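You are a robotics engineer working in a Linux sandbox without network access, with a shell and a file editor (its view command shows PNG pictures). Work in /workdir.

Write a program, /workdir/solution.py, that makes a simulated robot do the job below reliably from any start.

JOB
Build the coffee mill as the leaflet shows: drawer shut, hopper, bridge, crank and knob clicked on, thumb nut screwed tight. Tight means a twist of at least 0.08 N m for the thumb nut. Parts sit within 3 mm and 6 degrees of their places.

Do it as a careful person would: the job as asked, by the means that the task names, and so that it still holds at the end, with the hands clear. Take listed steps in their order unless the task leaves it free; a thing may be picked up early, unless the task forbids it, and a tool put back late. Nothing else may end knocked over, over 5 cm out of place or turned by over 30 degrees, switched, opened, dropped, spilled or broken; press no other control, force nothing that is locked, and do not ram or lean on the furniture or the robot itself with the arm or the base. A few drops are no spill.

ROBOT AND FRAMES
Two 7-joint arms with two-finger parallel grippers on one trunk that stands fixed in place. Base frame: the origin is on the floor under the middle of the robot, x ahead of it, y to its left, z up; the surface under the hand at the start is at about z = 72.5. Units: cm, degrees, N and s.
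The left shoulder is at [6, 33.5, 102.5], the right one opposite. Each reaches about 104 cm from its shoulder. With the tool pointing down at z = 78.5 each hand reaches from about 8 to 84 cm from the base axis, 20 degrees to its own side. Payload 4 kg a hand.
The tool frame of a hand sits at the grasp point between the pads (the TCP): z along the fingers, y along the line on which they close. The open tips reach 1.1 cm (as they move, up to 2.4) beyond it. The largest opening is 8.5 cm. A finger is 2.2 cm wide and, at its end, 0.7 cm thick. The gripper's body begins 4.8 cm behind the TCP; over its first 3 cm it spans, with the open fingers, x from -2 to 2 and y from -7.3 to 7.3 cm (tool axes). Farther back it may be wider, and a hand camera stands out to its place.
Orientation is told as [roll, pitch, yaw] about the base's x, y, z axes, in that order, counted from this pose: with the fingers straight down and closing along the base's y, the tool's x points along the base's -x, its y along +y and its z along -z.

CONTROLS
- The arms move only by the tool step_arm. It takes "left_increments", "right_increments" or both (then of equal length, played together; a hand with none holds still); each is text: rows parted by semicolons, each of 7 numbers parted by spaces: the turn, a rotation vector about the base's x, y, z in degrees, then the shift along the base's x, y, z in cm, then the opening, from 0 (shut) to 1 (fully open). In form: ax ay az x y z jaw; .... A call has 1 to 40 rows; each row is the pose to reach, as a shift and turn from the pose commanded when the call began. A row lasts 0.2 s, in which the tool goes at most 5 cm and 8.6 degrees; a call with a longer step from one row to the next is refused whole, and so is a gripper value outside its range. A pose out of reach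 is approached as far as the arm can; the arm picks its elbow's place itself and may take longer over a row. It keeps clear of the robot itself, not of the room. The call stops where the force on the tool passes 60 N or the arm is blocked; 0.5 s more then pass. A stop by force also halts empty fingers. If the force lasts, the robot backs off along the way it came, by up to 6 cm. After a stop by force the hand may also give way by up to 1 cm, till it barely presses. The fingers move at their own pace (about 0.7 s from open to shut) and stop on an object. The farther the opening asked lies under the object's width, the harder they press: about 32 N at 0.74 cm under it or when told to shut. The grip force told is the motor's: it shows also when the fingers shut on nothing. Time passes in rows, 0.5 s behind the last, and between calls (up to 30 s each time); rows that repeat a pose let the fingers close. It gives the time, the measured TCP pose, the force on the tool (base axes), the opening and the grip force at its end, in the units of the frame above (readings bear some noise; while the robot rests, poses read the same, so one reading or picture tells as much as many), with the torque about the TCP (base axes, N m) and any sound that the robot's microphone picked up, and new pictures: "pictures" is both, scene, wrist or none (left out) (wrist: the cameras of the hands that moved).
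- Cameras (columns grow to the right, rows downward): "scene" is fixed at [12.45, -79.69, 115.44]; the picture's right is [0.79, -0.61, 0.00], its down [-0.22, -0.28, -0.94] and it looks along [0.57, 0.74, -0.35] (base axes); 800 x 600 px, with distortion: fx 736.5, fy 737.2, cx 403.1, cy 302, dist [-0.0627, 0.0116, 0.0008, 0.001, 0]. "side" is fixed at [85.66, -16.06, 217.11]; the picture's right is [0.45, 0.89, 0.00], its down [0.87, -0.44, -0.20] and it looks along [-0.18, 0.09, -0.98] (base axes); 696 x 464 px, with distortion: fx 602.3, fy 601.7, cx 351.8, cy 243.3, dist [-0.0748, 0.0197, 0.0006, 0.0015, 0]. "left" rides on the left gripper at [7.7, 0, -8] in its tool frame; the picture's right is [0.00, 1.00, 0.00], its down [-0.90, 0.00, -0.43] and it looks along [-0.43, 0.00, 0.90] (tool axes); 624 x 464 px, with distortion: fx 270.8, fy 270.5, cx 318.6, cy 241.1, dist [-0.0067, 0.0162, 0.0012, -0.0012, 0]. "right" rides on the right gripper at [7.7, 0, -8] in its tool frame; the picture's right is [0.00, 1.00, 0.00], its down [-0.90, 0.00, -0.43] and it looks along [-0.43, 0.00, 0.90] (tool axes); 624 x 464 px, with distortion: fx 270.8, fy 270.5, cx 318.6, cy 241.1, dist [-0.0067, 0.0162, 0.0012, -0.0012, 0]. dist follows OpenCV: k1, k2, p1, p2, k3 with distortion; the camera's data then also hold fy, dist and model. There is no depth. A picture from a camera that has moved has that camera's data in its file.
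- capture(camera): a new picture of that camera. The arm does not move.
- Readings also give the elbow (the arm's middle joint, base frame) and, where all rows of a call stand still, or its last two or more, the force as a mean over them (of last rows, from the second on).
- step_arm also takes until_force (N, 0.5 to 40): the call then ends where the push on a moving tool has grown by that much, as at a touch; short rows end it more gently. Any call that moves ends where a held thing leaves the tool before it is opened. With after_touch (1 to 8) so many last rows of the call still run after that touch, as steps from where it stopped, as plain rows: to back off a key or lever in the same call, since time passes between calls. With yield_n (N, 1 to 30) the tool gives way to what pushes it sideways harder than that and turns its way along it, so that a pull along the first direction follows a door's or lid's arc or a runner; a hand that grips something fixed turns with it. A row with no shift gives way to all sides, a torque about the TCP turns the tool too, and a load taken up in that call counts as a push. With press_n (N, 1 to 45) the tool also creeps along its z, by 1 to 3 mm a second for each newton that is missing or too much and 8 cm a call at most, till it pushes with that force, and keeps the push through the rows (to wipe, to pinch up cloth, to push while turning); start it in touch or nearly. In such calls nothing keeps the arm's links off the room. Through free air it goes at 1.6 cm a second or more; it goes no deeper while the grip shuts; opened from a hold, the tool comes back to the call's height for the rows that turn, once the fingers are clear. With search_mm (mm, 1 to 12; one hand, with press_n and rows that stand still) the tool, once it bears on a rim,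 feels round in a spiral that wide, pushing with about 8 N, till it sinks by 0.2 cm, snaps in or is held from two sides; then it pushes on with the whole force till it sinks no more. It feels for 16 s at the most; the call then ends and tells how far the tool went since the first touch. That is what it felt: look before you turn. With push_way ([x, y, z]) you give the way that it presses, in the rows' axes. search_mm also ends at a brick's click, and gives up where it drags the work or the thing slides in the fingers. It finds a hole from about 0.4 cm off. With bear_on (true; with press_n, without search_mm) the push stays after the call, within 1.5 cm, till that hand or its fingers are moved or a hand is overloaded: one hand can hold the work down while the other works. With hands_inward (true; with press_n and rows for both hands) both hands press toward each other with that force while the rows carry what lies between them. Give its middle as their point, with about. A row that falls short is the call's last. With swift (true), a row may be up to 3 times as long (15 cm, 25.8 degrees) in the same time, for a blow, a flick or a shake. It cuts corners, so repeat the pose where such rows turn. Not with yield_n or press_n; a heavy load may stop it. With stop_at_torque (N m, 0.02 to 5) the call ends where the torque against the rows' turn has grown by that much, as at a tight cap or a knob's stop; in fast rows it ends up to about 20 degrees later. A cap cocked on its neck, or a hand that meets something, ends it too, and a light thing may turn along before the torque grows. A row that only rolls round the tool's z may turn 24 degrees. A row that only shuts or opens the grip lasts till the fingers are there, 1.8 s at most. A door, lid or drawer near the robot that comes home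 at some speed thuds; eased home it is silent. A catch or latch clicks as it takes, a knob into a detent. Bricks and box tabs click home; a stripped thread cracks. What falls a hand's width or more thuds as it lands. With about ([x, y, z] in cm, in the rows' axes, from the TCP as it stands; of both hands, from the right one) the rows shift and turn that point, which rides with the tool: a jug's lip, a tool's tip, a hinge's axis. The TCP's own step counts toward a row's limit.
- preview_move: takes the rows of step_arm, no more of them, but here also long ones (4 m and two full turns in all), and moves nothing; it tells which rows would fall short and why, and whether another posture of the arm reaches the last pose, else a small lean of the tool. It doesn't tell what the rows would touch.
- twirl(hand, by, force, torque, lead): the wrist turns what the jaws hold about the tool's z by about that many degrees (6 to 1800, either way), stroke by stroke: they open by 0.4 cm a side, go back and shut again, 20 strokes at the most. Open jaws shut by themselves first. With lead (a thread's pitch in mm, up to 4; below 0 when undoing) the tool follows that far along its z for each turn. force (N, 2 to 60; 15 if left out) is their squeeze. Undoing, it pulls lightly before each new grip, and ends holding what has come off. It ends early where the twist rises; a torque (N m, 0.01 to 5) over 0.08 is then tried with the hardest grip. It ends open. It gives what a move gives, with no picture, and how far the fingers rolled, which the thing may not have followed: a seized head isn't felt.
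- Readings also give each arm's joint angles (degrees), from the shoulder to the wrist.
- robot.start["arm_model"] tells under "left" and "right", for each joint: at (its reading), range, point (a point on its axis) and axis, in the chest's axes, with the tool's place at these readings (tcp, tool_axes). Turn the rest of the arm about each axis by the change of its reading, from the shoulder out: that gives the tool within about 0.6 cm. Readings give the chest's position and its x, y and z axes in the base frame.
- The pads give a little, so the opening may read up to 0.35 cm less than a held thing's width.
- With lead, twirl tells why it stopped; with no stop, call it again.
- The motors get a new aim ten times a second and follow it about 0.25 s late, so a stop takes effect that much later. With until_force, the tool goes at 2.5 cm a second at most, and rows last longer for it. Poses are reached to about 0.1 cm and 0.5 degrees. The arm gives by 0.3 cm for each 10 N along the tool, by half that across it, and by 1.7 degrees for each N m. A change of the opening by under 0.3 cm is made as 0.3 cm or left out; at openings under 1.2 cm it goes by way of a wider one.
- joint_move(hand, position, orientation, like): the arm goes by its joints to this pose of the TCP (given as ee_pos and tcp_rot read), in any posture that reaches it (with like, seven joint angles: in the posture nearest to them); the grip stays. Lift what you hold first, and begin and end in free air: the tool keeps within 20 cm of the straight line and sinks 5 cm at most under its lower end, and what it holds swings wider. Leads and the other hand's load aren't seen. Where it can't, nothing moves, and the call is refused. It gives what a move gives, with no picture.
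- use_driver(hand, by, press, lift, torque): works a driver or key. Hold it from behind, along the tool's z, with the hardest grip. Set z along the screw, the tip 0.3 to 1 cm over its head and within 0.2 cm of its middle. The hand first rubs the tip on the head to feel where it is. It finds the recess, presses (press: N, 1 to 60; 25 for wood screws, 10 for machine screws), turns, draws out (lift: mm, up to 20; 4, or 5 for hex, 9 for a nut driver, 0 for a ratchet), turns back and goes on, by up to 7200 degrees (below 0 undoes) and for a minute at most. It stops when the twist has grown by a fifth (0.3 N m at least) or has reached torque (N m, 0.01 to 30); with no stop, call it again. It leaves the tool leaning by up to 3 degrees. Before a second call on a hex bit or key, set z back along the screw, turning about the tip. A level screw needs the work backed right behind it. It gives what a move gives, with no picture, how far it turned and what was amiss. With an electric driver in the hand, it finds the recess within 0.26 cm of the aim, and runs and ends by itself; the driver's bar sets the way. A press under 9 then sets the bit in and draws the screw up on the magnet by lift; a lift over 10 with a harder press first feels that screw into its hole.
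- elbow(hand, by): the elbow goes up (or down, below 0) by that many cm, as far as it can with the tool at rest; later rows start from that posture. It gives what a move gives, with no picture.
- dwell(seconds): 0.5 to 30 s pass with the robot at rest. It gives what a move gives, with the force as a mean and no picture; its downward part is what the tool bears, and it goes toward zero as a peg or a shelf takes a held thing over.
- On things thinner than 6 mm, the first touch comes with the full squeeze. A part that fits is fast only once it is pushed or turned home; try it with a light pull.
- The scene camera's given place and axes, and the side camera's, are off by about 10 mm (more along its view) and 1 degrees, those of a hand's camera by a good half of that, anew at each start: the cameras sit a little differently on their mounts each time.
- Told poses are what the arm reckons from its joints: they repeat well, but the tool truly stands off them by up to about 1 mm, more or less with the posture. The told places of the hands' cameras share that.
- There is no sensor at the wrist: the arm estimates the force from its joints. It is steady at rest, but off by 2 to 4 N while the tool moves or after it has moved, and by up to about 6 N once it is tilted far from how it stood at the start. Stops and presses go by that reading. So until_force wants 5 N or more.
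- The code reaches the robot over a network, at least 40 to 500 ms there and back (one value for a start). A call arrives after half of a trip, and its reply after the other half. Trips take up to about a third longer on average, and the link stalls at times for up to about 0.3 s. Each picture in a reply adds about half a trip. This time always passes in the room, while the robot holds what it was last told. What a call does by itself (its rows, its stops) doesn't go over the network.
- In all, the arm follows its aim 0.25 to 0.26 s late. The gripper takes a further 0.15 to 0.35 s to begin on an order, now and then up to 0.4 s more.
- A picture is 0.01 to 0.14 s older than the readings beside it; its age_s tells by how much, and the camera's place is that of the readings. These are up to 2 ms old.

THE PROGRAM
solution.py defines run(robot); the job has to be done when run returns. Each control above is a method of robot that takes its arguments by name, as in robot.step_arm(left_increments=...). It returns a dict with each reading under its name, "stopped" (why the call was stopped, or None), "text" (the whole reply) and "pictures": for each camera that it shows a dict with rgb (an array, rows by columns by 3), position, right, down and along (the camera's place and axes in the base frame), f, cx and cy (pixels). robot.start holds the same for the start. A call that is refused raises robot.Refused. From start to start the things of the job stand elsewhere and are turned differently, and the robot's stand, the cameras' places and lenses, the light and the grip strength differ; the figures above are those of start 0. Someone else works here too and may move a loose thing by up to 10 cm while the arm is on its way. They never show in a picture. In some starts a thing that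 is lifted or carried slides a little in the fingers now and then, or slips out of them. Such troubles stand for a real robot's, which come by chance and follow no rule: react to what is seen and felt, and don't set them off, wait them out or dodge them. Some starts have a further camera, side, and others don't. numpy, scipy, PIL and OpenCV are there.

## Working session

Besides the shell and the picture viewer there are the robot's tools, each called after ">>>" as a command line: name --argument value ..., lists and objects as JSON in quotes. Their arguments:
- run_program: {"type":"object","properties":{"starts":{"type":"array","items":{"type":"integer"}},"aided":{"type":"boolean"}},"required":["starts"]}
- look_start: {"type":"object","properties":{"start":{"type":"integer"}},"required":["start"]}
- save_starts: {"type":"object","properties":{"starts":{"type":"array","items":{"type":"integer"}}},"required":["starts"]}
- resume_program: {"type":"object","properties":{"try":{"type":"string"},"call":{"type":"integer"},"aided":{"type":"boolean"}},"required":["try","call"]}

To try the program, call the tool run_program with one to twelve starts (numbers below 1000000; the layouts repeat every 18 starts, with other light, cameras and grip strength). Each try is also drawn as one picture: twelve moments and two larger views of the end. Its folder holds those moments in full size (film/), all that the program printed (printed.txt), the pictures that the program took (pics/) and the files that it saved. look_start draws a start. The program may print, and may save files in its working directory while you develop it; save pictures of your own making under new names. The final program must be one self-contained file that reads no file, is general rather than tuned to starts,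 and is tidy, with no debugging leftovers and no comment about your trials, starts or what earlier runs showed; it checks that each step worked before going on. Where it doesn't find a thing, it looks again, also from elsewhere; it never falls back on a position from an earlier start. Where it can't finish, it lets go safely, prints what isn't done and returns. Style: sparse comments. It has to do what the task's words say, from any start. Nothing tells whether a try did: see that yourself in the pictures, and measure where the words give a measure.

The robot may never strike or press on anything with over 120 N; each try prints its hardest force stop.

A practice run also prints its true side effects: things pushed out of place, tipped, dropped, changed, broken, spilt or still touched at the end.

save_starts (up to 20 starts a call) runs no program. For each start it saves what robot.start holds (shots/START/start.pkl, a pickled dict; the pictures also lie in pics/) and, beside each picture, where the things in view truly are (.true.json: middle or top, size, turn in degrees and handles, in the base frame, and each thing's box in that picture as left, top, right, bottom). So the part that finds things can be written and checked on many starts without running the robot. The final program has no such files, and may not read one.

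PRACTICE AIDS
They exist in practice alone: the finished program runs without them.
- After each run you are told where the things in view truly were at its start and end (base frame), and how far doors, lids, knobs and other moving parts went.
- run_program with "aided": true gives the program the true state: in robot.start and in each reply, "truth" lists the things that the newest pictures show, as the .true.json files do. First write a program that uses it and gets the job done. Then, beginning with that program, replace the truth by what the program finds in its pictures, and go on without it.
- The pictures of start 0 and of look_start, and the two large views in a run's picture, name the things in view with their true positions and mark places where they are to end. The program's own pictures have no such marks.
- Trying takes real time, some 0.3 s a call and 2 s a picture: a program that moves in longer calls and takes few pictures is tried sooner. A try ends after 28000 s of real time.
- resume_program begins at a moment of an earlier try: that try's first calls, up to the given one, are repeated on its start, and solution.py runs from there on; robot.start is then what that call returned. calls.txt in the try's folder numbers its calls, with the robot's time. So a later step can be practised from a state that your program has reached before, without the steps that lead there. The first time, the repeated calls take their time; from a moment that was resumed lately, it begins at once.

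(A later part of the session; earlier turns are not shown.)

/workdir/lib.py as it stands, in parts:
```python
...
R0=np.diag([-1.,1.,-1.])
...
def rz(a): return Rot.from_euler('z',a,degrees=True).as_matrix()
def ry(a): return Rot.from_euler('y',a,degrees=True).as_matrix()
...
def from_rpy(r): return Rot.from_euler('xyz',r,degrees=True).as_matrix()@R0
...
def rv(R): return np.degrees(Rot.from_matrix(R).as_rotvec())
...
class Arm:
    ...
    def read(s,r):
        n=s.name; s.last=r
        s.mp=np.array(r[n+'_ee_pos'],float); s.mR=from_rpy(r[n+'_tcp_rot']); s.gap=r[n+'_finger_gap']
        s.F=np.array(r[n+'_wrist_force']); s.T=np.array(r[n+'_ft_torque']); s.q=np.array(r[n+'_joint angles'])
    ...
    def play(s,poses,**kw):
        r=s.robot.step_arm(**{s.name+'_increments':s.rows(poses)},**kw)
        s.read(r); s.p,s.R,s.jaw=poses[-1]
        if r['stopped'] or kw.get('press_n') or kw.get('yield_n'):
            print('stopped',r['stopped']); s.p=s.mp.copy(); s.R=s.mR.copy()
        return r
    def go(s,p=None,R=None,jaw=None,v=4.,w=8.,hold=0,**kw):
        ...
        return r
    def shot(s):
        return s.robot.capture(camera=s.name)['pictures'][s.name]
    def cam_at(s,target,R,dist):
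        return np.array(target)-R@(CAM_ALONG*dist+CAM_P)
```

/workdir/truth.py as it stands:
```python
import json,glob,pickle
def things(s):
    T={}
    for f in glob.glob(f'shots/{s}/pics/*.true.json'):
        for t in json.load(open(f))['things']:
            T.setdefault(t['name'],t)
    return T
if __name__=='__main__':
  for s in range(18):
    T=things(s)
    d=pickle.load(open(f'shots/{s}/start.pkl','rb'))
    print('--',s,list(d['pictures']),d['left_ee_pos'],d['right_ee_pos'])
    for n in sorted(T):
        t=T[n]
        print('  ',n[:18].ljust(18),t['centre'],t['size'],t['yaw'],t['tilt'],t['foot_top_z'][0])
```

View /workdir/v/m.png

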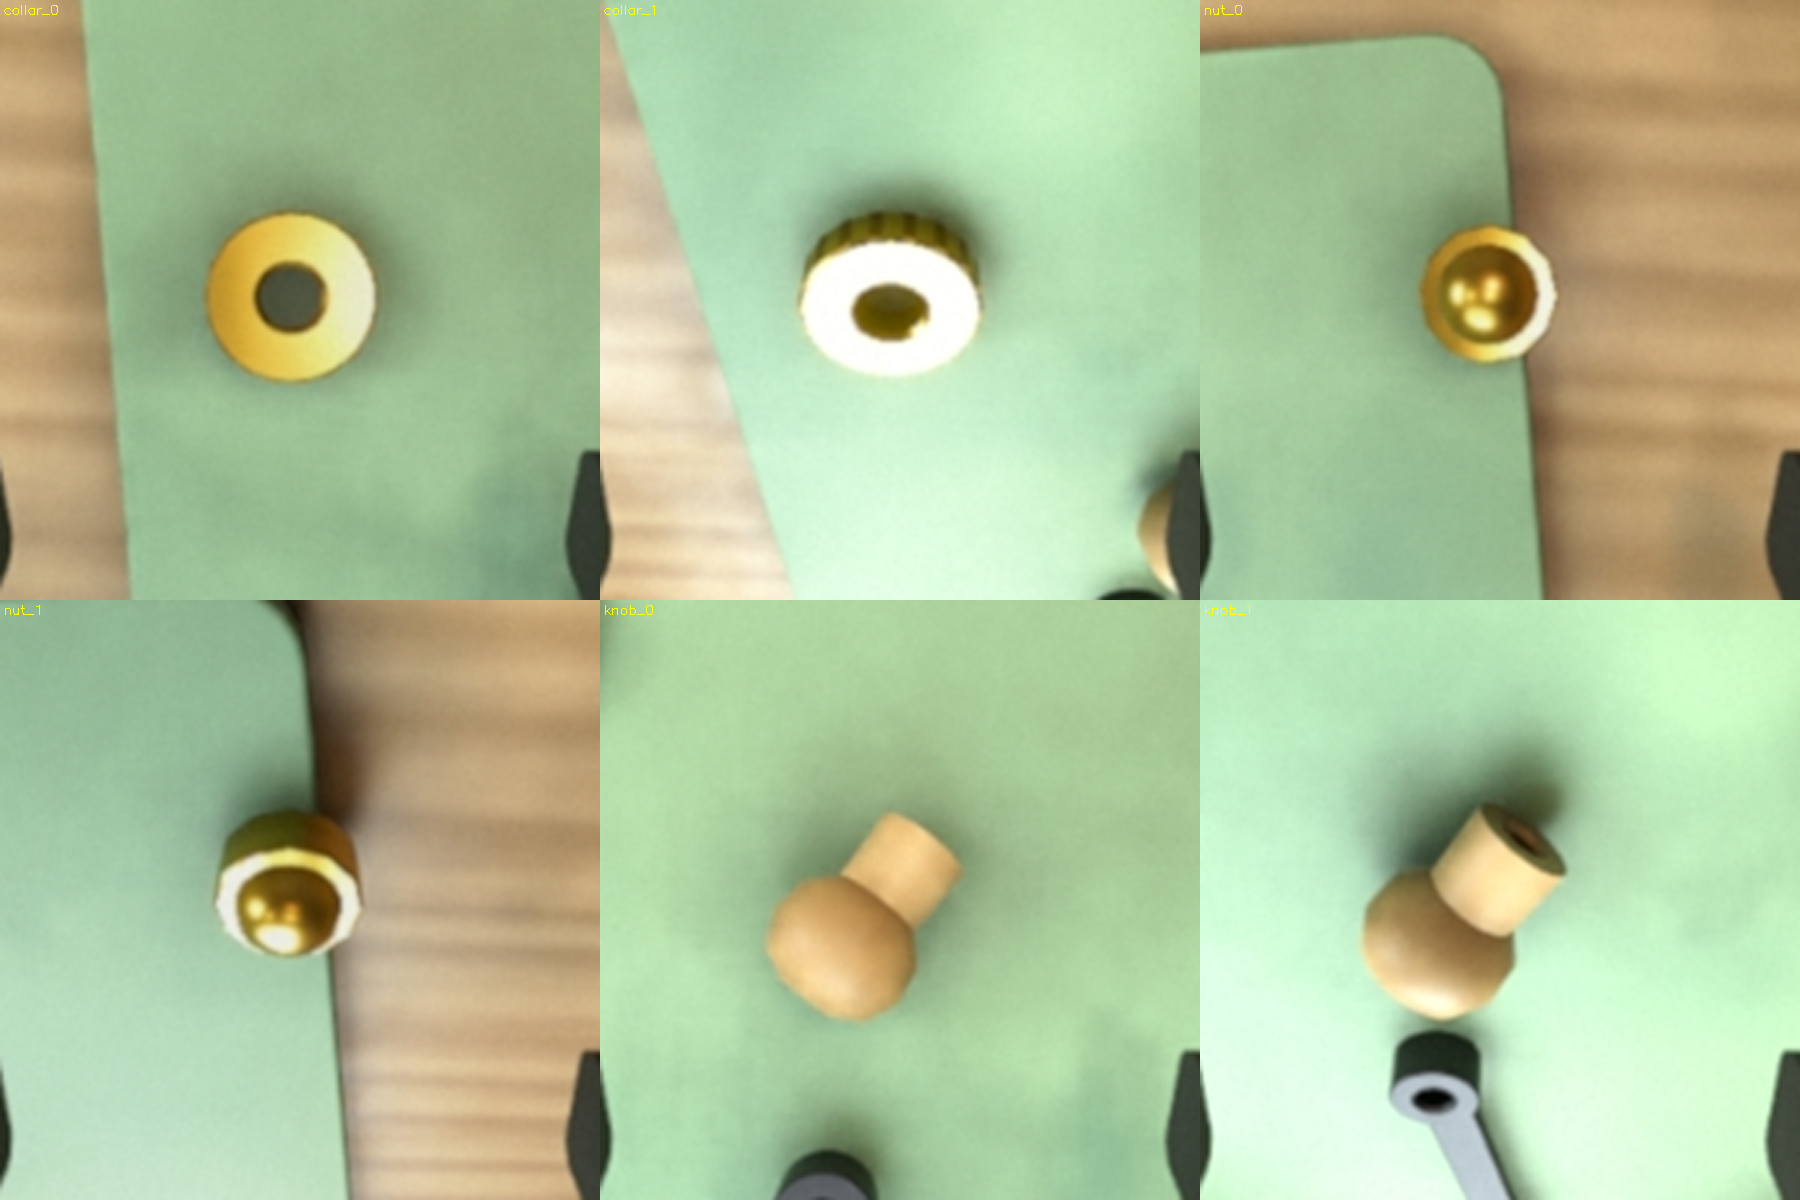

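View /workdir/v/m2.png

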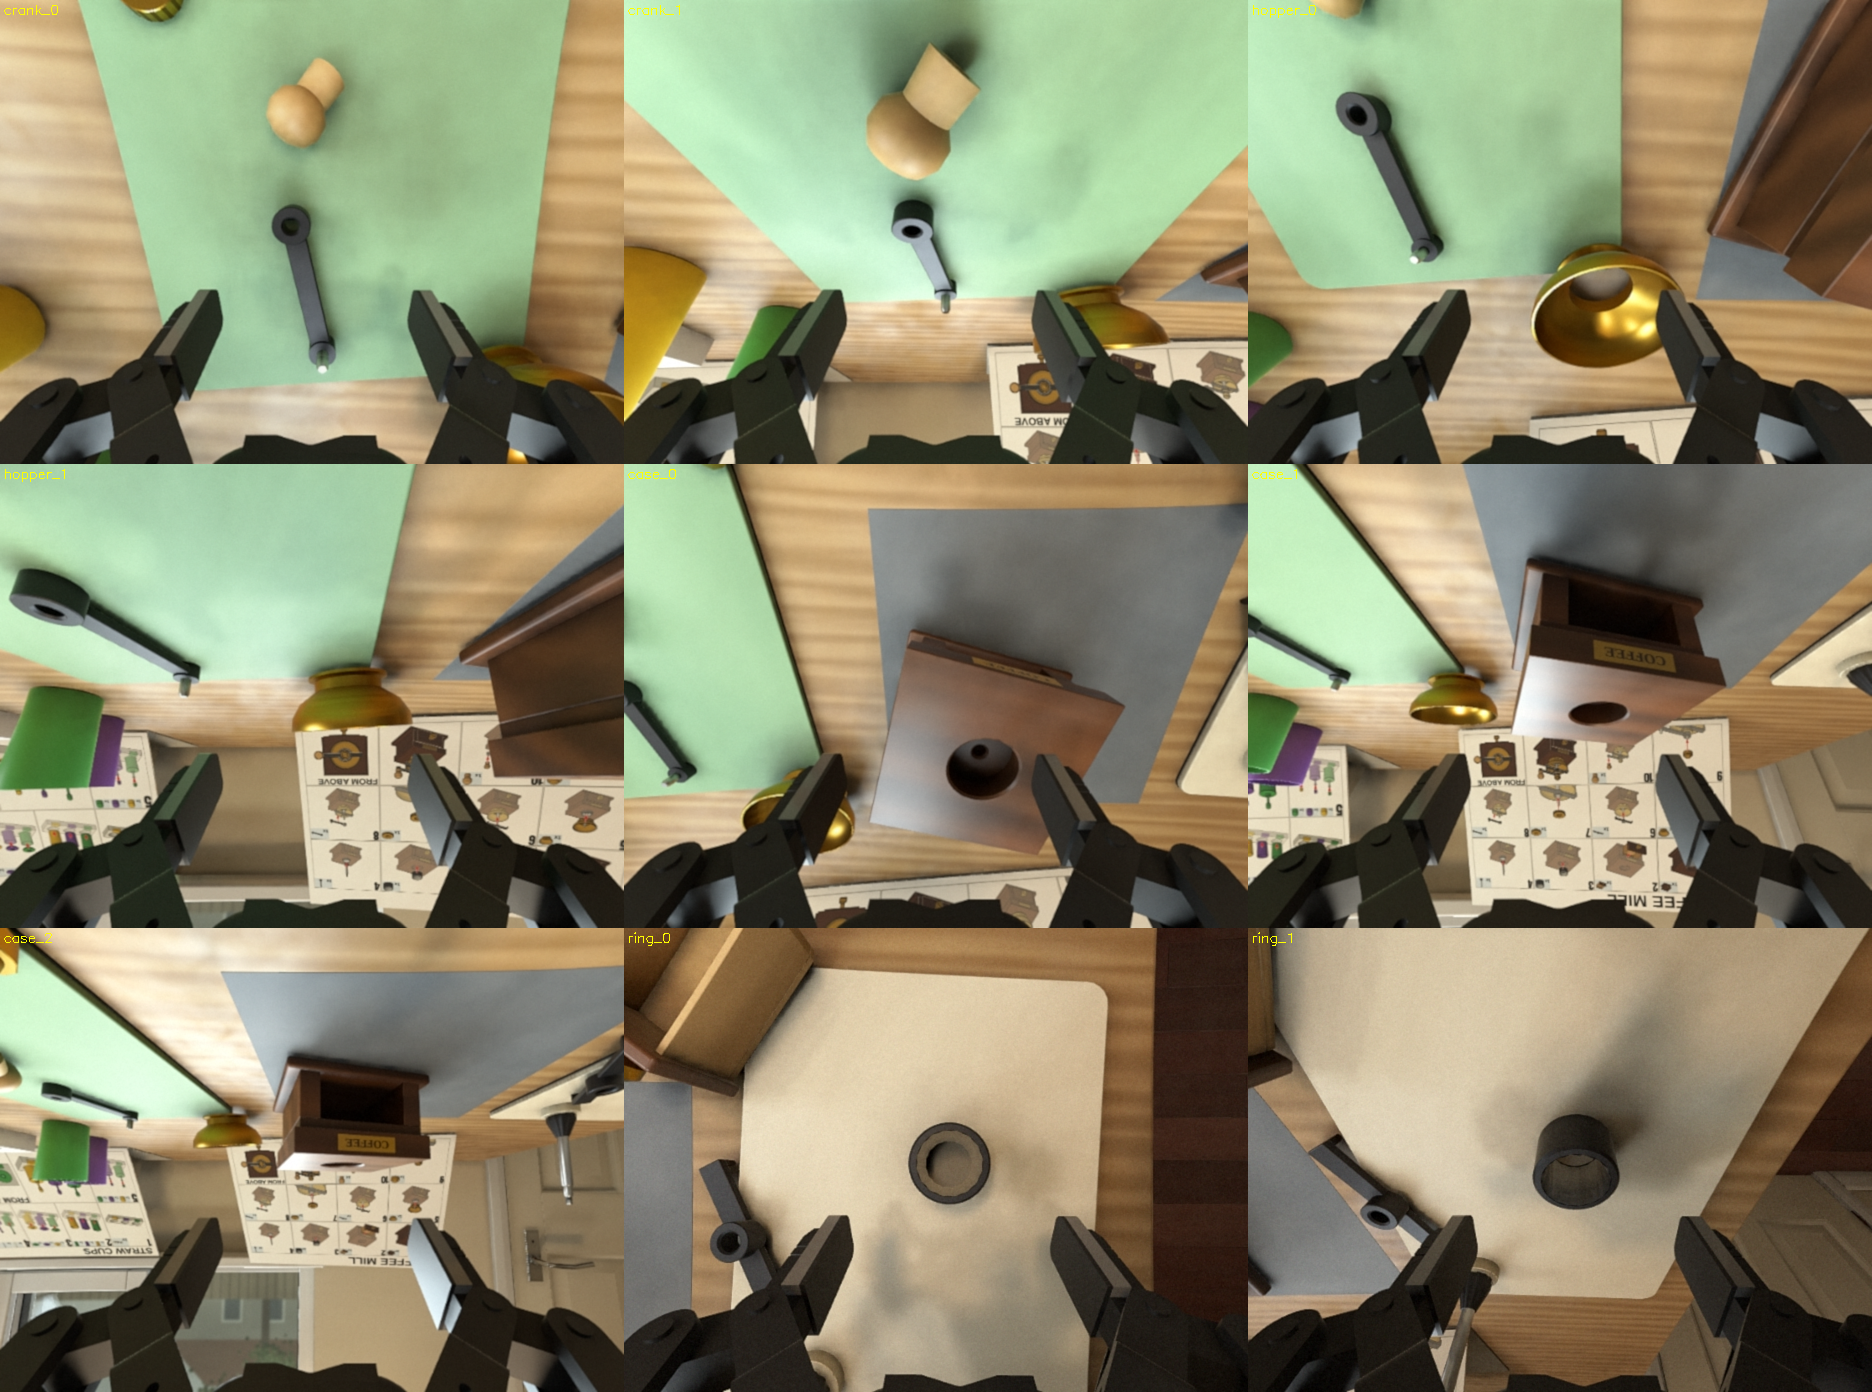

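View /workdir/v/m3.png

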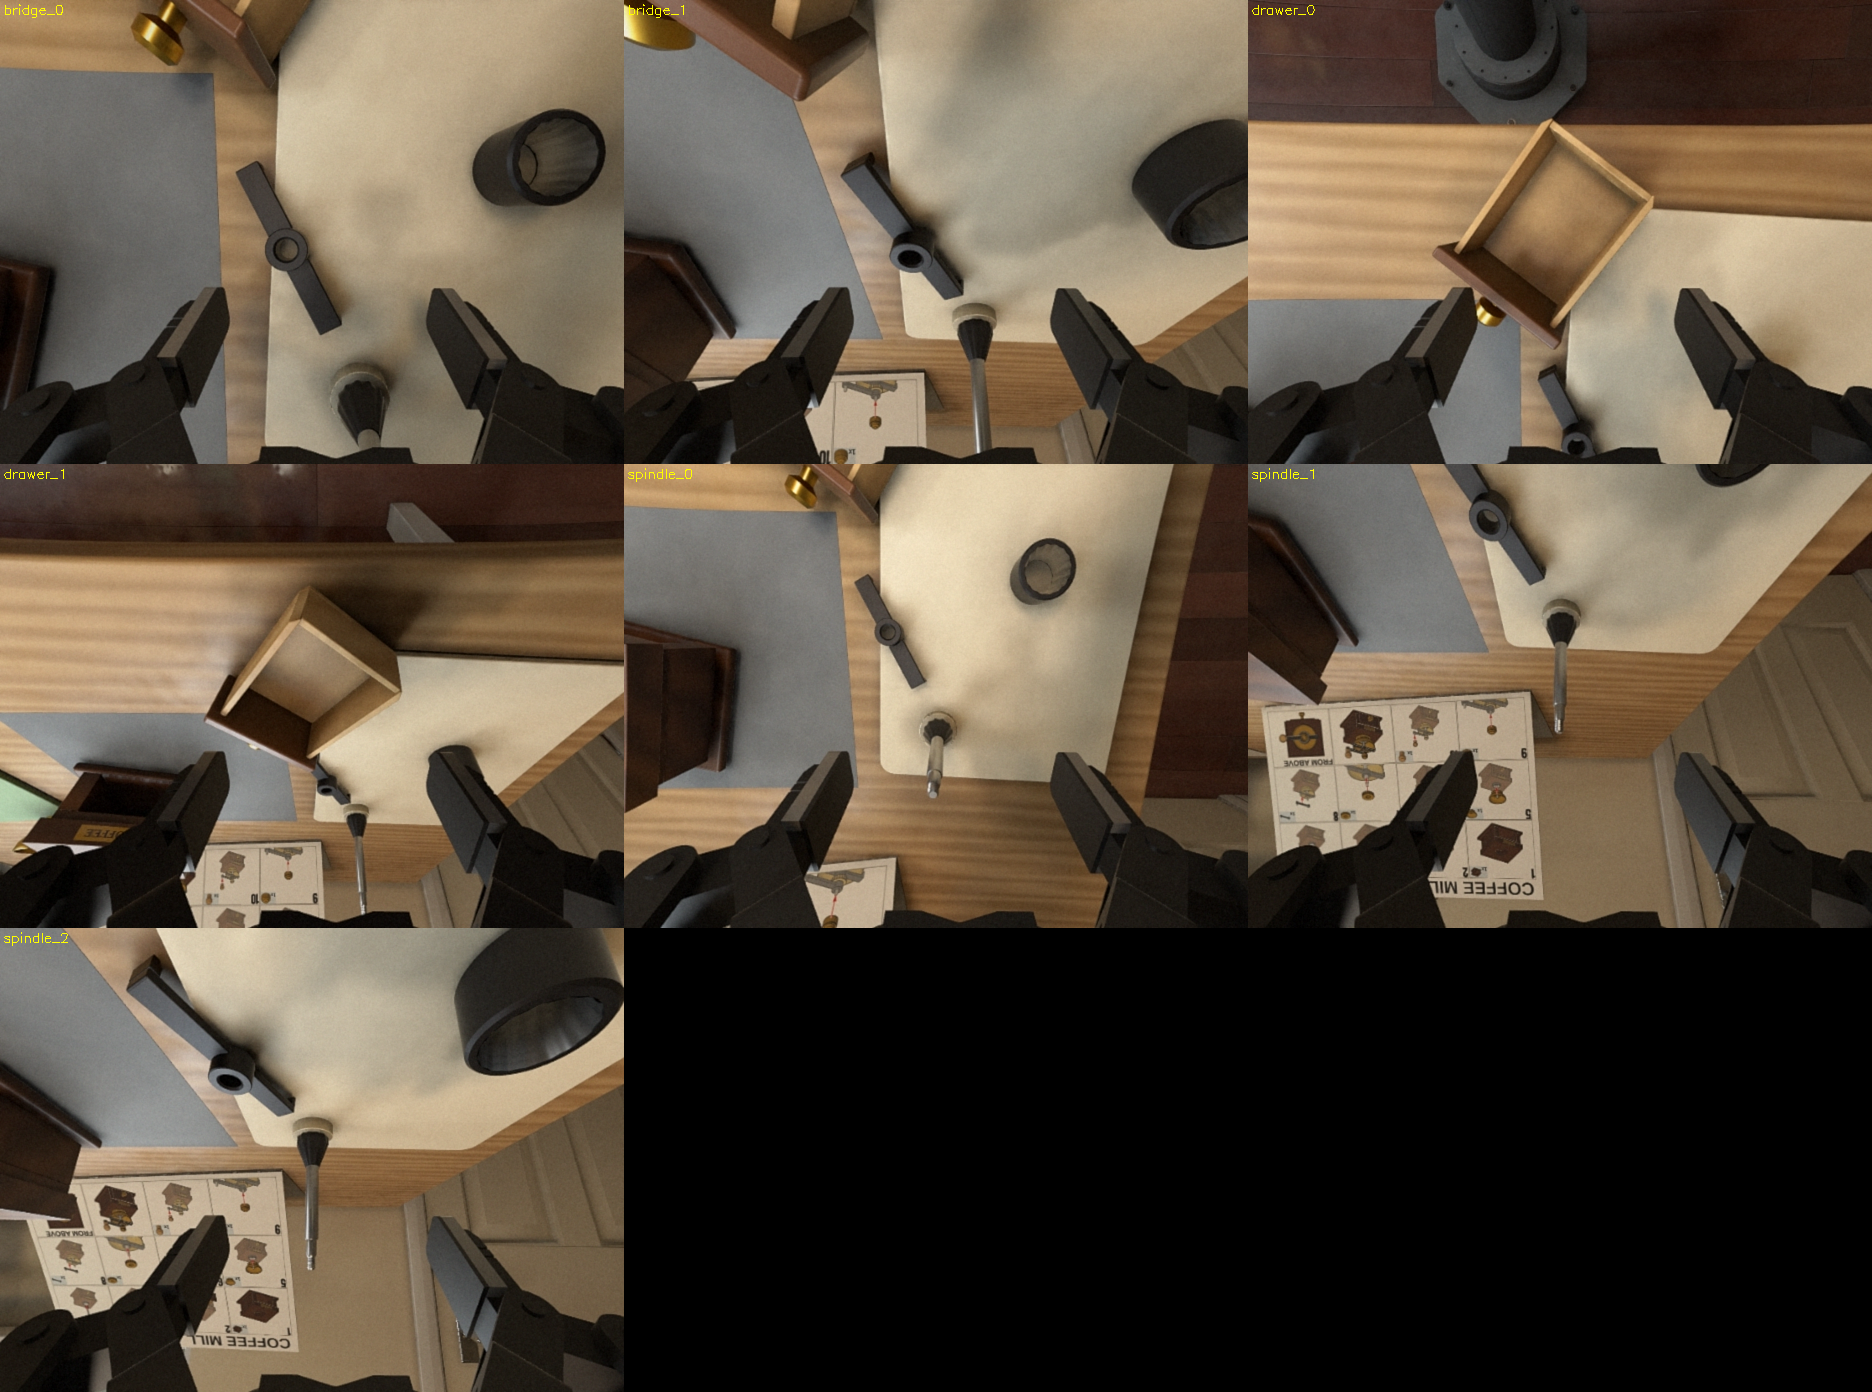

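>>> save_starts --starts '[18,19,20,21,22,23,24,25,26,27,28,29,30,31,32,33,34,35,1000,54321]'

```text
shots/18: start.pkl, pics/000_scene.true.json, pics/000_right.true.json, pics/000_left.true.json, pics/000_side.true.json
shots/19: start.pkl, pics/000_scene.true.json, pics/000_right.true.json, pics/000_left.true.json, pics/000_side.true.json
shots/20: start.pkl, pics/000_scene.true.json, pics/000_right.true.json, pics/000_left.true.json, pics/000_side.true.json
shots/21: start.pkl, pics/000_scene.true.json, pics/000_right.true.json, pics/000_left.true.json, pics/000_side.true.json
shots/22: start.pkl, pics/000_scene.true.json, pics/000_right.true.json, pics/000_left.true.json, pics/000_side.true.json
shots/23: start.pkl, pics/000_scene.true.json, pics/000_right.true.json, pics/000_left.true.json, pics/000_side.true.json
shots/24: start.pkl, pics/000_scene.true.json, pics/000_right.true.json, pics/000_left.true.json, pics/000_side.true.json
shots/25: start.pkl, pics/000_scene.true.json, pics/000_right.true.json, pics/000_left.true.json, pics/000_side.true.json
shots/26: start.pkl, pics/000_scene.true.json, pics/000_right.true.json, pics/000_left.true.json, pics/000_side.true.json
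shots/27: start.pkl, pics/000_scene.true.json, pics/000_right.true.json, pics/000_left.true.json, pics/000_side.true.json
shots/28: start.pkl, pics/000_scene.true.json, pics/000_right.true.json, pics/000_left.true.json, pics/000_side.true.json
shots/29: start.pkl, pics/000_scene.true.json, pics/000_right.true.json, pics/000_left.true.json, pics/000_side.true.json
shots/30: start.pkl, pics/000_scene.true.json, pics/000_right.true.json, pics/000_left.true.json, pics/000_side.true.json
shots/31: start.pkl, pics/000_scene.true.json, pics/000_right.true.json, pics/000_left.true.json, pics/000_side.true.json
shots/32: start.pkl, pics/000_scene.true.json, pics/000_right.true.json, pics/000_left.true.json, pics/000_side.true.json
shots/33: start.pkl, pics/000_scene.true.json, pics/000_right.true.json, pics/000_left.true.json, pics/000_side.true.json
shots/34: start.pkl, pics/000_scene.true.json, pics/000_right.true.json, pics/000_left.true.json, pics/000_side.true.json
shots/35: start.pkl, pics/000_scene.true.json, pics/000_right.true.json, pics/000_left.true.json, pics/000_side.true.json
shots/1000: start.pkl, pics/000_scene.true.json, pics/000_right.true.json, pics/000_left.true.json, pics/000_side.true.json
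shots/54321: start.pkl, pics/000_scene.true.json, pics/000_right.true.json, pics/000_left.true.json, pics/000_side.true.json
```

```bash
cd /workdir; python3 -c "
import pickle,numpy as np
from lib import *
from truth import things
np.set_printoptions(precision=3,suppress=True,linewidth=200)
for s in list(range(0,6))+list(range(18,30))+[1000,54321]:
    d=pickle.load(open(f'shots/{s}/start.pkl','rb'))
    T=things(s)
    print(s,s%18,list(d['pictures']),T['coffee mill case']['centre'],T['coffee mill case']['yaw'],T['crank knob']['centre'],d['chest position'])
    for h in ['left','right'][:1]:
        P=d['pictures'][h]; R=from_rpy(d[h+'_tcp_rot']); p=np.array(d[h+'_ee_pos'])
        print('   ',R.T@(P['position']-p),R.T@P['along'],P['rgb'].shape,P['f'],P['fy'],P['cx'],P['cy'],P['dist'])
"
```

```text
0 0 ['scene', 'right', 'left', 'side'] [58.5, -5.7, 76.6] 171.0 [79.8, -34.6, 73.7] [-0.01, 0.0, 102.49]
    [ 7.71 -0.04 -8.04] [-0.431  0.     0.902] (464, 624, 3) 270.8 270.5 318.6 241.1 [-0.007  0.016  0.001 -0.001  0.   ]
1 1 ['scene', 'right', 'left', 'side'] [58.3, -4.9, 76.6] 82.0 [74.6, -45.8, 73.7] [0.02, 0.0, 102.47]
    [ 7.85 -0.02 -7.98] [-0.429  0.001  0.903] (464, 624, 3) 270.8 270.5 318.6 241.1 [-0.007  0.016  0.001 -0.001  0.   ]
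2 2 ['scene', 'right', 'left', 'side'] [65.9, 9.2, 76.6] 107.0 [71.4, -26.8, 74.5] [-0.0, 0.0, 102.5]
    [ 7.7   -0.067 -8.05 ] [-0.431 -0.     0.902] (464, 624, 3) 270.8 270.5 318.6 241.1 [-0.007  0.016  0.001 -0.001  0.   ]
3 3 ['scene', 'right', 'left', 'side'] [53.4, -11.1, 76.6] -176.0 [60.9, -23.7, 74.0] [0.0, 0.02, 102.48]
    [ 7.674  0.06  -8.077] [-0.429 -0.001  0.903] (464, 624, 3) 270.8 270.5 318.6 241.1 [-0.007  0.016  0.001 -0.001  0.   ]
4 4 ['scene', 'right', 'left', 'side'] [55.7, -8.6, 76.6] -97.0 [33.1, -21.0, 73.7] [-0.0, -0.01, 102.48]
    [ 7.76  -0.006 -8.07 ] [-0.43  -0.001  0.903] (464, 624, 3) 270.8 270.5 318.6 241.1 [-0.007  0.016  0.001 -0.001  0.   ]
5 5 ['scene', 'right', 'left', 'side'] [56.8, 5.4, 76.6] 89.0 [41.4, -29.1, 74.5] [-0.0, 0.0, 102.47]
    [ 7.63 -0.01 -8.08] [-0.43   0.     0.903] (464, 624, 3) 270.8 270.5 318.6 241.1 [-0.007  0.016  0.001 -0.001  0.   ]
18 0 ['scene', 'right', 'left', 'side'] [58.5, -5.7, 76.6] 171.0 [79.8, -34.6, 73.7] [-0.01, 0.02, 102.47]
    [ 7.67   0.063 -8.07 ] [-0.431 -0.001  0.902] (464, 624, 3) 270.8 270.5 318.6 241.1 [-0.007  0.016  0.001 -0.001  0.   ]
19 1 ['scene', 'right', 'left', 'side'] [58.3, -4.9, 76.6] 82.0 [74.6, -45.8, 73.7] [0.0, 0.0, 102.47]
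    [ 7.66 -0.05 -8.07] [-0.43  -0.001  0.903] (464, 624, 3) 270.8 270.5 318.6 241.1 [-0.007  0.016  0.001 -0.001  0.   ]
20 2 ['scene', 'right', 'left', 'side'] [65.9, 9.2, 76.6] 107.0 [71.4, -26.8, 74.5] [-0.01, 0.0, 102.47]
    [ 7.64   0.023 -8.07 ] [-0.432  0.     0.902] (464, 624, 3) 270.8 270.5 318.6 241.1 [-0.007  0.016  0.001 -0.001  0.   ]
21 3 ['scene', 'right', 'left', 'side'] [53.4, -11.1, 76.6] -176.0 [60.9, -23.7, 74.0] [0.0, 0.01, 102.47]
    [ 7.636 -0.024 -8.103] [-0.428  0.     0.904] (464, 624, 3) 270.8 270.5 318.6 241.1 [-0.007  0.016  0.001 -0.001  0.   ]
22 4 ['scene', 'right', 'left', 'side'] [55.7, -8.6, 76.6] -97.0 [33.1, -21.0, 73.7] [-0.01, -0.01, 102.5]
    [ 7.68  0.06 -8.08] [-0.43   0.001  0.903] (464, 624, 3) 270.8 270.5 318.6 241.1 [-0.007  0.016  0.001 -0.001  0.   ]
23 5 ['scene', 'right', 'left', 'side'] [56.8, 5.4, 76.6] 89.0 [41.4, -29.1, 74.5] [-0.0, -0.01, 102.47]
    [ 7.74   0.024 -8.04 ] [-0.431 -0.001  0.903] (464, 624, 3) 270.8 270.5 318.6 241.1 [-0.007  0.016  0.001 -0.001  0.   ]
24 6 ['scene', 'right', 'left', 'side'] [65.2, 0.3, 76.6] -21.0 [47.7, -25.9, 74.5] [-0.0, 0.0, 102.49]
    [ 7.74 -0.04 -8.07] [-0.43  -0.001  0.903] (464, 624, 3) 270.8 270.5 318.6 241.1 [-0.007  0.016  0.001 -0.001  0.   ]
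25 7 ['scene', 'right', 'left', 'side'] [69.5, -4.2, 76.6] -105.0 [61.5, -30.9, 74.5] [-0.0, 0.01, 102.48]
    [ 7.72  0.06 -8.05] [-0.43  -0.     0.903] (464, 624, 3) 270.8 270.5 318.6 241.1 [-0.007  0.016  0.001 -0.001  0.   ]
26 8 ['scene', 'right', 'left', 'side'] [53.8, -2.9, 76.6] -168.0 [63.4, -20.3, 74.0] [-0.01, 0.0, 102.47]
    [ 7.63  -0.021 -8.08 ] [-0.432  0.001  0.902] (464, 624, 3) 270.8 270.5 318.6 241.1 [-0.007  0.016  0.001 -0.001  0.   ]
27 9 ['scene', 'right', 'left', 'side'] [56.7, -8.1, 76.6] 13.0 [49.2, -29.3, 74.5] [-0.0, -0.0, 102.49]
    [ 7.684  0.07  -8.057] [-0.43   0.002  0.903] (464, 624, 3) 270.8 270.5 318.6 241.1 [-0.007  0.016  0.001 -0.001  0.   ]
28 10 ['scene', 'right', 'left', 'side'] [53.5, -10.7, 76.6] 120.0 [38.9, -39.3, 74.5] [0.0, 0.0, 102.49]
    [ 7.71  -0.027 -8.07 ] [-0.429 -0.001  0.903] (464, 624, 3) 270.8 270.5 318.6 241.1 [-0.007  0.016  0.001 -0.001  0.   ]
29 11 ['scene', 'right', 'left', 'side'] [63.2, -2.6, 76.6] 44.0 [48.1, -29.1, 74.5] [0.0, 0.0, 102.47]
    [ 7.66   0.003 -7.84 ] [-0.431 -0.     0.902] (464, 624, 3) 270.8 270.5 318.6 241.1 [-0.007  0.016  0.001 -0.001  0.   ]
1000 10 ['scene', 'right', 'left', 'side'] [53.5, -10.7, 76.6] 120.0 [38.9, -39.3, 74.5] [0.0, 0.0, 102.47]
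    [ 7.73 -0.01 -8.06] [-0.43   0.001  0.903] (464, 624, 3) 270.8 270.5 318.6 241.1 [-0.007  0.016  0.001 -0.001  0.   ]
54321 15 ['scene', 'right', 'left', 'side'] [73.5, 16.2, 76.6] -179.0 [56.7, -22.2, 74.5] [-0.01, 0.0, 102.46]
    [ 7.756 -0.012 -8.094] [-0.431 -0.001  0.902] (464, 624, 3) 270.8 270.5 318.6 241.1 [-0.007  0.016  0.001 -0.001  0.   ]
```

```bash
cd /workdir; python3 - <<'E'
import re
s=open('lib.py').read()
s=s.replace("""        if r['stopped'] or kw.get('press_n') or kw.get('yield_n'):
            print('stopped',r['stopped']); s.p=s.mp.copy(); s.R=s.mR.copy()""","""        if r['stopped'] or kw.get('press_n') or kw.get('yield_n') or (np.linalg.norm(s.mp-s.p)>0.4 and np.linalg.norm(s.F)<8):
            print('  resync',r['stopped'],np.round(s.mp-s.p,2)); s.p=s.mp.copy(); s.R=s.mR.copy()""")
s=s.replace("""    def shot(s):
        return s.robot.capture(camera=s.name)['pictures'][s.name]""","""    def shot(s,name=None):
        r=s.robot.capture(camera=s.name); P=dict(r['pictures'][s.name]); P['hand']=s.name
        P['read']={k:v for k,v in r.items() if k not in('pictures',)}
        if name:
            pickle.dump(P,open(name+'.pkl','wb')); cv2.imwrite(name+'.png',P['rgb'][:,:,::-1])
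        return P""")
open('lib.py','w').write(s)
E
cat > solution.py <<'E'
import sys; sys.path.insert(0,'/workdir')
from lib import *
def run(robot):
    L=Arm(robot,'left'); Rr=Arm(robot,'right')
    T={t['name']:t for t in robot.start['truth']}
    r=robot.preview_move(right_increments='0 0 0 20 0 -20 1; 0 0 0 40 0 -20 1; 0 0 60 10 0 -20 1;0 0 -100 10 0 -20 1')
    print(r)
    def views(A,name,vs,zs=90):
        c=np.array(T[name]['centre']); sg=1 if A is L else -1
        for k,(yaw,pitch,d,dz) in enumerate(vs):
            R=rz(sg*yaw)@ry(pitch)@R0
            p=A.cam_at(c+[0,0,dz],R,d)
            if A.p[2]<zs and (k==0 or name in('burr spindle',)): A.go([A.p[0],A.p[1],zs])
            if k==0: A.go([p[0],p[1],max(p[2],zs)],R)
            r=A.go(p,R,hold=1)
            P=A.shot(f"{A.name[0]}_{name.split()[-1]}_{k}")
            print(name,k,np.round(A.mp-p,2),A.q, np.round(A.mR.T@(P['position']-A.mp),3), np.round(A.mR.T@P['along'],4))
    L.go([40,40,110])
    V=[(0,0,16,4),(60,0,16,4),(120,0,16,4),(180,0,16,4),(240,0,16,4),(240,0,24,4),(120,0,24,4),(0,0,24,4),(0,22,18,4),(90,22,18,4),(90,-20,20,4),(0,-20,20,4)]
    views(Rr,'coffee mill case',V)
    V2=[(0,0,14,0),(90,0,14,0),(180,0,14,0),(180,24,14,0)]
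    for n in ['notched collar','crank knob']:
        views(Rr,n,V2)
    Rr.go(Rr.p+[0,0,10]); Rr.go([40,-40,110],rz(-90)@R0)
    views(L,'coffee mill case',V)
E
```

```text
(no output)
```

>>> run_program --starts '[27]' --aided true

```text
start 27: the program ran to its end; ended at 109 s after 74 calls; force stops 0; side effects: none; picture: runs/006_start27/film.png
truly, at the start (base frame, cm): coffee mill case middle [56.7, -8.1, 76.6], turned 13.0 degrees; grounds drawer middle [51.9, 14.8, 75.5], turned -122.0 degrees; burr ring middle [60.3, 29.0, 74.5], turned 34.0 degrees; burr spindle middle [69.7, 8.6, 79.1], turned -103.0 degrees; notched collar middle [61.8, -36.2, 73.7], turned -138.0 degrees; bean hopper middle [70.5, -27.6, 75.3], turned -172.0 degrees; bearing bridge middle [73.7, 18.4, 74.3], turned -146.0 degrees; mill crank middle [70.3, -39.7, 74.4], turned -167.0 degrees; thumb nut middle [41.4, -28.3, 73.4], turned -29.0 degrees; crank knob middle [49.2, -29.3, 74.5], turned -46.0 degrees; cream prep board middle [61.2, 16.2, 73.4], turned -103.0 degrees; green prep board middle [59.7, -31.5, 72.9], turned -77.0 degrees; coffee mill leaflet middle [90.9, 0.0, 85.8], turned -93.0 degrees
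truly, at the end (base frame, cm): coffee mill case middle [56.7, -8.1, 76.6], turned 13.0 degrees; grounds drawer middle [51.9, 14.8, 75.5], turned -122.0 degrees; burr ring middle [60.3, 29.0, 74.5], turned 34.0 degrees; burr spindle middle [69.7, 8.6, 79.1], turned -103.0 degrees; notched collar middle [61.8, -36.2, 73.7], turned -138.0 degrees; bean hopper middle [70.5, -27.6, 75.3], turned -172.0 degrees; bearing bridge middle [73.7, 18.4, 74.3], turned -146.0 degrees; mill crank middle [70.3, -39.7, 74.4], turned -167.0 degrees; thumb nut middle [41.4, -28.3, 73.4], turned -29.0 degrees; crank knob middle [49.2, -29.3, 74.5], turned -46.0 degrees; green prep board middle [59.7, -31.5, 72.9], turned -77.0 degrees; cream prep board middle [61.2, 16.2, 73.4], turned -103.0 degrees; coffee mill leaflet middle [90.9, 0.0, 85.8], turned -93.0 degrees
0.01  0.03] [-0.1 47.8  6.1 85.2 -6.4 47.3  8.5] [ 7.8    0.018 -8.01 ] [-4.305e-01 -9.000e-04  9.026e-01]
notched collar 3 [0.05 0.03 0.04] [ -7.   40.8  -3.2 115.6  -9.3  -0.2  14.3] [ 7.778  0.023 -7.951] [-0.4316 -0.0017  0.9021]
crank knob 0 [-0.02  0.02 -0.04] [-22.1  47.3 -42.5 103.7  43.3  46.7 137.3] [ 7.57  -0.047 -8.01 ] [-4.299e-01  4.000e-04  9.029e-01]
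crank knob 1 [ 0.   -0.04  0.01] [-10.9  39.4 -19.8 107.5  21.   37.   68.3] [ 7.666  0.122 -7.984] [-4.284e-01 -7.000e-04  9.036e-01]
crank knob 2 [0.01 0.   0.1 ] [  9.   35.7   5.8 111.6  -6.1  32.7   0.9] [ 7.798e+00  4.000e-03 -7.983e+00] [-4.311e-01 -2.000e-04  9.023e-01]
crank knob 3 [-0.   -0.04  0.02] [  8.3  33.6   1.4 138.7  -7.5 -16.1   0.4] [ 7.77   0.036 -7.929] [-0.4308 -0.0014  0.9025]
coffee mill case 0 [0.02 0.05 0.  ] [ 25.1  63.2 -44.2  45.2  38.8  82.2 124.9] [ 7.674  0.044 -8.057] [-4.302e-01  8.000e-04  9.028e-01]
coffee mill case 1 [ 0.03 -0.02 -0.04] [ 26.6  60.  -34.9  48.2  30.5  78.7  67.5] [ 7.634  0.011 -8.077] [-0.4303  0.0011  0.9027]
coffee mill case 2 [ 0.03 -0.03  0.03] [ 30.3  56.7 -22.8  51.1  19.7  75.2  11.3] [ 7.629 -0.037 -8.057] [-4.322e-01 -3.000e-04  9.017e-01]
coffee mill case 3 [ 0.01 -0.03  0.  ] [ 34.9  55.7 -12.   50.7  10.2  74.5 -44.5] [ 7.71 -0.05 -8.05] [-4.319e-01 -5.000e-04  9.019e-01]
coffee mill case 4 [ 0.03 -0.07  0.01] [ 39.9  56.5   1.1  47.7  -1.1  76.1 -99.1] [ 7.769e+00 -7.000e-03 -8.074e+00] [-0.4303 -0.0017  0.9027]
coffee mill case 5 [0.04 0.   0.03] [ 37.   52.8   1.4  42.   -1.2  85.  -96.1] [ 7.716 -0.038 -8.064] [-0.4292 -0.001   0.9031]
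coffee mill case 6 [ 0.01  0.01 -0.05] [ 36.4  60.9 -16.1  26.6  14.   93.6  16.3] [ 7.655 -0.027 -8.047] [-4.310e-01 -2.000e-04  9.024e-01]
coffee mill case 7 [0.03 0.03 0.05] [ 27.5  54.1 -38.   47.8  30.2  85.2 125.2] [ 7.678  0.046 -8.04 ] [-0.4287  0.0011  0.9035]
  resync None [-2.46  0.06  2.47]
coffee mill case 8 [-2.46  0.06  2.47] [ 34.5  75.  -36.7   3.   28.1 112.6 141.2] [ 7.672  0.036 -8.071] [-0.4293  0.0023  0.9031]
coffee mill case 9 [0.05 0.01 0.04] [ 11.7  49.2 -31.5  73.1   6.1  50.4  55.4] [ 7.668e+00 -2.000e-03 -8.029e+00] [-4.317e-01 -5.000e-04  9.020e-01]
  resync None [-0.02  1.46 -0.32]
coffee mill case 10 [-0.02  1.46 -0.32] [ 44.5  75.7 -10.8   2.2  19.6 110.4  47.5] [ 7.651 -0.034 -8.02 ] [-4.322e-01  6.000e-04  9.018e-01]
coffee mill case 11 [-0.05 -0.04 -0.01] [ 37.8  42.2 -19.8  79.3  37.   52.7 108. ] [ 7.641  0.041 -8.046] [-4.299e-01  7.000e-04  9.028e-01]
```

```bash
cd /workdir; cat runs/*start27/printed.txt | cut -c1-1500
```

```text
{'stopped': None, 'text': 'right hand would fall short: row 2, 3 (row 2: joint 4 at its end (1 is at the shoulder); short by 10.3 cm and 0.0 degrees; another posture of the arm reaches the last pose)', 'right hand would fall short': 'row 2, 3 (row 2: joint 4 at its end (1 is at the shoulder); short by 10.3 cm and 0.0 degrees; another posture of the arm reaches the last pose)', 'truth': [{'name': 'coffee mill case', 'centre': [56.7, -8.1, 76.6], 'size': [13.2, 12.6, 8.2], 'yaw': 13.0, 'tilt': 0, 'foot_top_z': [72.5, 80.7]}, {'name': 'grounds drawer', 'centre': [51.9, 14.8, 75.5], 'size': [8.8, 12.2, 4.4], 'yaw': -122.0, 'tilt': 0, 'foot_top_z': [73.3, 77.7]}, {'name': 'burr ring', 'centre': [60.3, 29.0, 74.5], 'size': [4.2, 4.2, 3.0], 'yaw': 34.0, 'tilt': 17, 'foot_top_z': [72.2, 76.8]}, {'name': 'burr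 spindle', 'centre': [69.7, 8.6, 79.1], 'size': [2.7, 2.7, 11.1], 'yaw': -103.0, 'tilt': 0, 'foot_top_z': [73.5, 84.6]}, {'name': 'notched collar', 'centre': [61.8, -36.2, 73.7], 'size': [3.0, 2.9, 0.8], 'yaw': -138.0, 'tilt': 0, 'foot_top_z': [73.3, 74.1]}, {'name': 'bean hopper', 'centre': [70.5, -27.6, 75.3], 'size': [9.0, 9.0, 4.0], 'yaw': -172.0, 'tilt': 0, 'foot_top_z': [73.3, 77.3]}, {'name': 'bearing bridge', 'centre': [73.7, 18.4, 74.3], 'size': [10.0, 2.1, 2.1], 'yaw': -146.0, 'tilt': 0, 'foot_top_z': [73.3, 75.4]}, {'name': 'mill crank', 'centre': [70.3, -39.7, 74.4], 'size': [9.6, 1.9, 2.2], 'yaw': -167.0, 'tilt': 0, 'foot_top_z': [73.3, 75.5]}, {'name': 'thumb nut', 
coffee mill case 0 [-0.02  0.07  0.08] [  3.5  53.  -47.4  72.3  38.7  70.5 128.4] [ 7.556 -0.05  -7.973] [-0.43    0.0015  0.9028]
coffee mill case 1 [ 0.04  0.01 -0.02] [  8.3  48.3 -33.5  73.8  26.9  65.8  76.1] [ 7.609  0.093 -8.03 ] [-4.292e-01  3.000e-04  9.033e-01]
coffee mill case 2 [ 0.02 -0.03  0.02] [ 14.7  44.5 -20.1  76.3  15.7  62.   23. ] [ 7.718  0.101 -7.99 ] [-0.4294 -0.0012  0.9031]
coffee mill case 3 [ 0.01 -0.01  0.08] [ 23.7  42.6  -4.7  76.9   3.4  60.5 -28.8] [ 7.83  -0.028 -7.99 ] [-0.4312 -0.001   0.9023]
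coffee mill case 4 [-0.03 -0.02  0.01] [ 32.6  43.3  10.9  75.8  -8.6  61.7 -80.6] [ 7.763 -0.088 -8.027] [-4.310e-01  7.000e-04  9.024e-01]
coffee mill case 5 [-0.02 -0.06  0.03] [ 29.2  39.6  11.6  68.8  -7.9  72.4 -77.9] [ 7.751 -0.093 -8.017] [-4.305e-01 -1.000e-04  9.026e-01]
coffee mill case 6 [ 0.02 -0.03  0.04] [ 19.9  43.8 -16.3  62.1  11.6  75.7  25.4] [ 7.738  0.111 -7.987] [-0.4291 -0.0015  0.9033]
coffee mill case 7 [0.01 0.03 0.05] [  3.9  43.9 -46.4  73.9  31.4  74.8 129.9] [ 7.592 -0.009 -7.967] [-4.287e-01  4.000e-04  9.034e-01]
coffee mill case 8 [0.07 0.   0.11] [ 13.2  70.6 -42.8  26.1  28.1 108.5 147.3] [ 7.587 -0.044 -8.025] [-4.282e-01  9.000e-04  9.037e-01]
coffee mill case 9 [ 0.07 -0.04  0.09] [ -8.9  43.9 -35.2  86.1   3.4  49.1  71.2] [ 7.698  0.09  -7.996] [-0.4285 -0.0012  0.9036]
coffee mill case 10 [-0.01 -0.04  0.03] [ 33.   54.9 -13.   50.8  25.2  89.2  44.6] [ 7.667  0.106 -7.99 ] [-4.291e-01 -6.000e-04  9.033e-01]
coffee mill case 11 [-0.05  0.    0.08] [ 12.3  32.8 -33.4 102.   47.1  43.2 107.5] [ 7.582 -0.032 -7.947] [-0.4293  0.0014  0.9032]
notched collar 0 [ 0.01 -0.02 -0.  ] [-22.1  57.8 -37.9  76.   37.3  58.6 158.1] [ 7.576 -0.023 -8.003] [-0.4301  0.0012  0.9028]
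notched collar 1 [ 0.07 -0.02  0.03] [-14.1  51.3 -16.6  80.1  16.8  51.1  82.6] [ 7.686  0.103 -8.013] [-4.285e-01 -9.000e-04  9.035e-01]
notched collar 2 [ 0.03 -0.01  0.03] [-0.1 47.8  6.1 85.2 -6.4 47.3  8.5] [ 7.8    0.018 -8.01 ] [-4.305e-01 -9.000e-04  9.026e-01]
notched collar 3 [0.05 0.03 0.04] [ -7.   40.8  -3.2 115.6  -9.3  -0.2  14.3] [ 7.778  0.023 -7.951] [-0.4316 -0.0017  0.9021]
crank knob 0 [-0.02  0.02 -0.04] [-22.1  47.3 -42.5 103.7  43.3  46.7 137.3] [ 7.57  -0.047 -8.01 ] [-4.299e-01  4.000e-04  9.029e-01]
crank knob 1 [ 0.   -0.04  0.01] [-10.9  39.4 -19.8 107.5  21.   37.   68.3] [ 7.666  0.122 -7.984] [-4.284e-01 -7.000e-04  9.036e-01]
crank knob 2 [0.01 0.   0.1 ] [  9.   35.7   5.8 111.6  -6.1  32.7   0.9] [ 7.798e+00  4.000e-03 -7.983e+00] [-4.311e-01 -2.000e-04  9.023e-01]
crank knob 3 [-0.   -0.04  0.02] [  8.3  33.6   1.4 138.7  -7.5 -16.1   0.4] [ 7.77   0.036 -7.929] [-0.4308 -0.0014  0.9025]
coffee mill case 0 [0.02 0.05 0.  ] [ 25.1  63.2 -44.2  45.2  38.8  82.2 124.9] [ 7.674  0.044 -8.057] [-4.302e-01  8.000e-04  9.028e-01]
coffee mill case 1 [ 0.03 -0.02 -0.04] [ 26.6  60.  -34.9  48.2  30.5  78.7  67.5] [ 7.634  0.011 -8.077] [-0.4303  0.0011  0.9027]
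coffee mill case 2 [ 0.03 -0.03  0.03] [ 30.3  56.7 -22.8  51.1  19.7  75.2  11.3] [ 7.629 -0.037 -8.057] [-4.322e-01 -3.000e-04  9.017e-01]
coffee mill case 3 [ 0.01 -0.03  0.  ] [ 34.9  55.7 -12.   50.7  10.2  74.5 -44.5] [ 7.71 -0.05 -8.05] [-4.319e-01 -5.000e-04  9.019e-01]
coffee mill case 4 [ 0.03 -0.07  0.01] [ 39.9  56.5   1.1  47.7  -1.1  76.1 -99.1] [ 7.769e+00 -7.000e-03 -8.074e+00] [-0.4303 -0.0017  0.9027]
coffee mill case 5 [0.04 0.   0.03] [ 37.   52.8   1.4  42.   -1.2  85.  -96.1] [ 7.716 -0.038 -8.064] [-0.4292 -0.001   0.9031]
coffee mill case 6 [ 0.01  0.01 -0.05] [ 36.4  60.9 -16.1  26.6  14.   93.6  16.3] [ 7.655 -0.027 -8.047] [-4.310e-01 -2.000e-04  9.024e-01]
coffee mill case 7 [0.03 0.03 0.05] [ 27.5  54.1 -38.   47.8  30.2  85.2 125.2] [ 7.678  0.046 -8.04 ] [-0.4287  0.0011  0.9035]
  resync None [-2.46  0.06  2.47]
coffee mill case 8 [-2.46  0.06  2.47] [ 34.5  75.  -36.7   3.   28.1 112.6 141.2] [ 7.672  0.036 -8.071] [-0.4293  0.0023  0.9031]
coffee mill case 9 [0.05 0.01 0.04] [ 11.7  49.2 -31.5  73.1   6.1  50.4  55.4] [ 7.668e+00 -2.000e-03 -8.029e+00] [-4.317e-01 -5.000e-04  9.020e-01]
  resync None [-0.02  1.46 -0.32]
coffee mill case 10 [-0.02  1.46 -0.32] [ 44.5  75.7 -10.8   2.2  19.6 110.4  47.5] [ 7.651 -0.034 -8.02 ] [-4.322e-01  6.000e-04  9.018e-01]
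coffee mill case 11 [-0.05 -0.04 -0.01] [ 37.8  42.2 -19.8  79.3  37.   52.7 108. ] [ 7.641  0.041 -8.046] [-4.299e-01  7.000e-04  9.028e-01]
```

```bash
cd /workdir; python3 -c "
import pickle,glob,numpy as np
from lib import *
np.set_printoptions(precision=3,suppress=True,linewidth=200)
a=np.radians(25.5)
Mc=np.array([[0,1,0],[-np.cos(a),0,-np.sin(a)],[-np.sin(a),0,np.cos(a)]]).T
for f in sorted(glob.glob('runs/006_start27/*_case_*.pkl')+glob.glob('runs/006_start27/*_collar_*.pkl')):
    P=pickle.load(open(f,'rb')); h=P['hand']; r=P['read']
    R=from_rpy(r[h+'_tcp_rot']); p=np.array(r[h+'_ee_pos'])
    Rc=np.array([P['right'],P['down'],P['along']]).T
    Rt=Rc@Mc.T
    print(f[-16:], P['position']-Rt@[7.7,0,-8.02]-p, rv(Rt@R.T), P['age_s'])
print(r.keys())
"
```

```text
Traceback (most recent call last):
  File "<string>", line 9, in <module>
    R=from_rpy(r[h+'_tcp_rot']); p=np.array(r[h+'_ee_pos'])
               ~^^^^^^^^^^^^^^
KeyError: 'left_tcp_rot'
```

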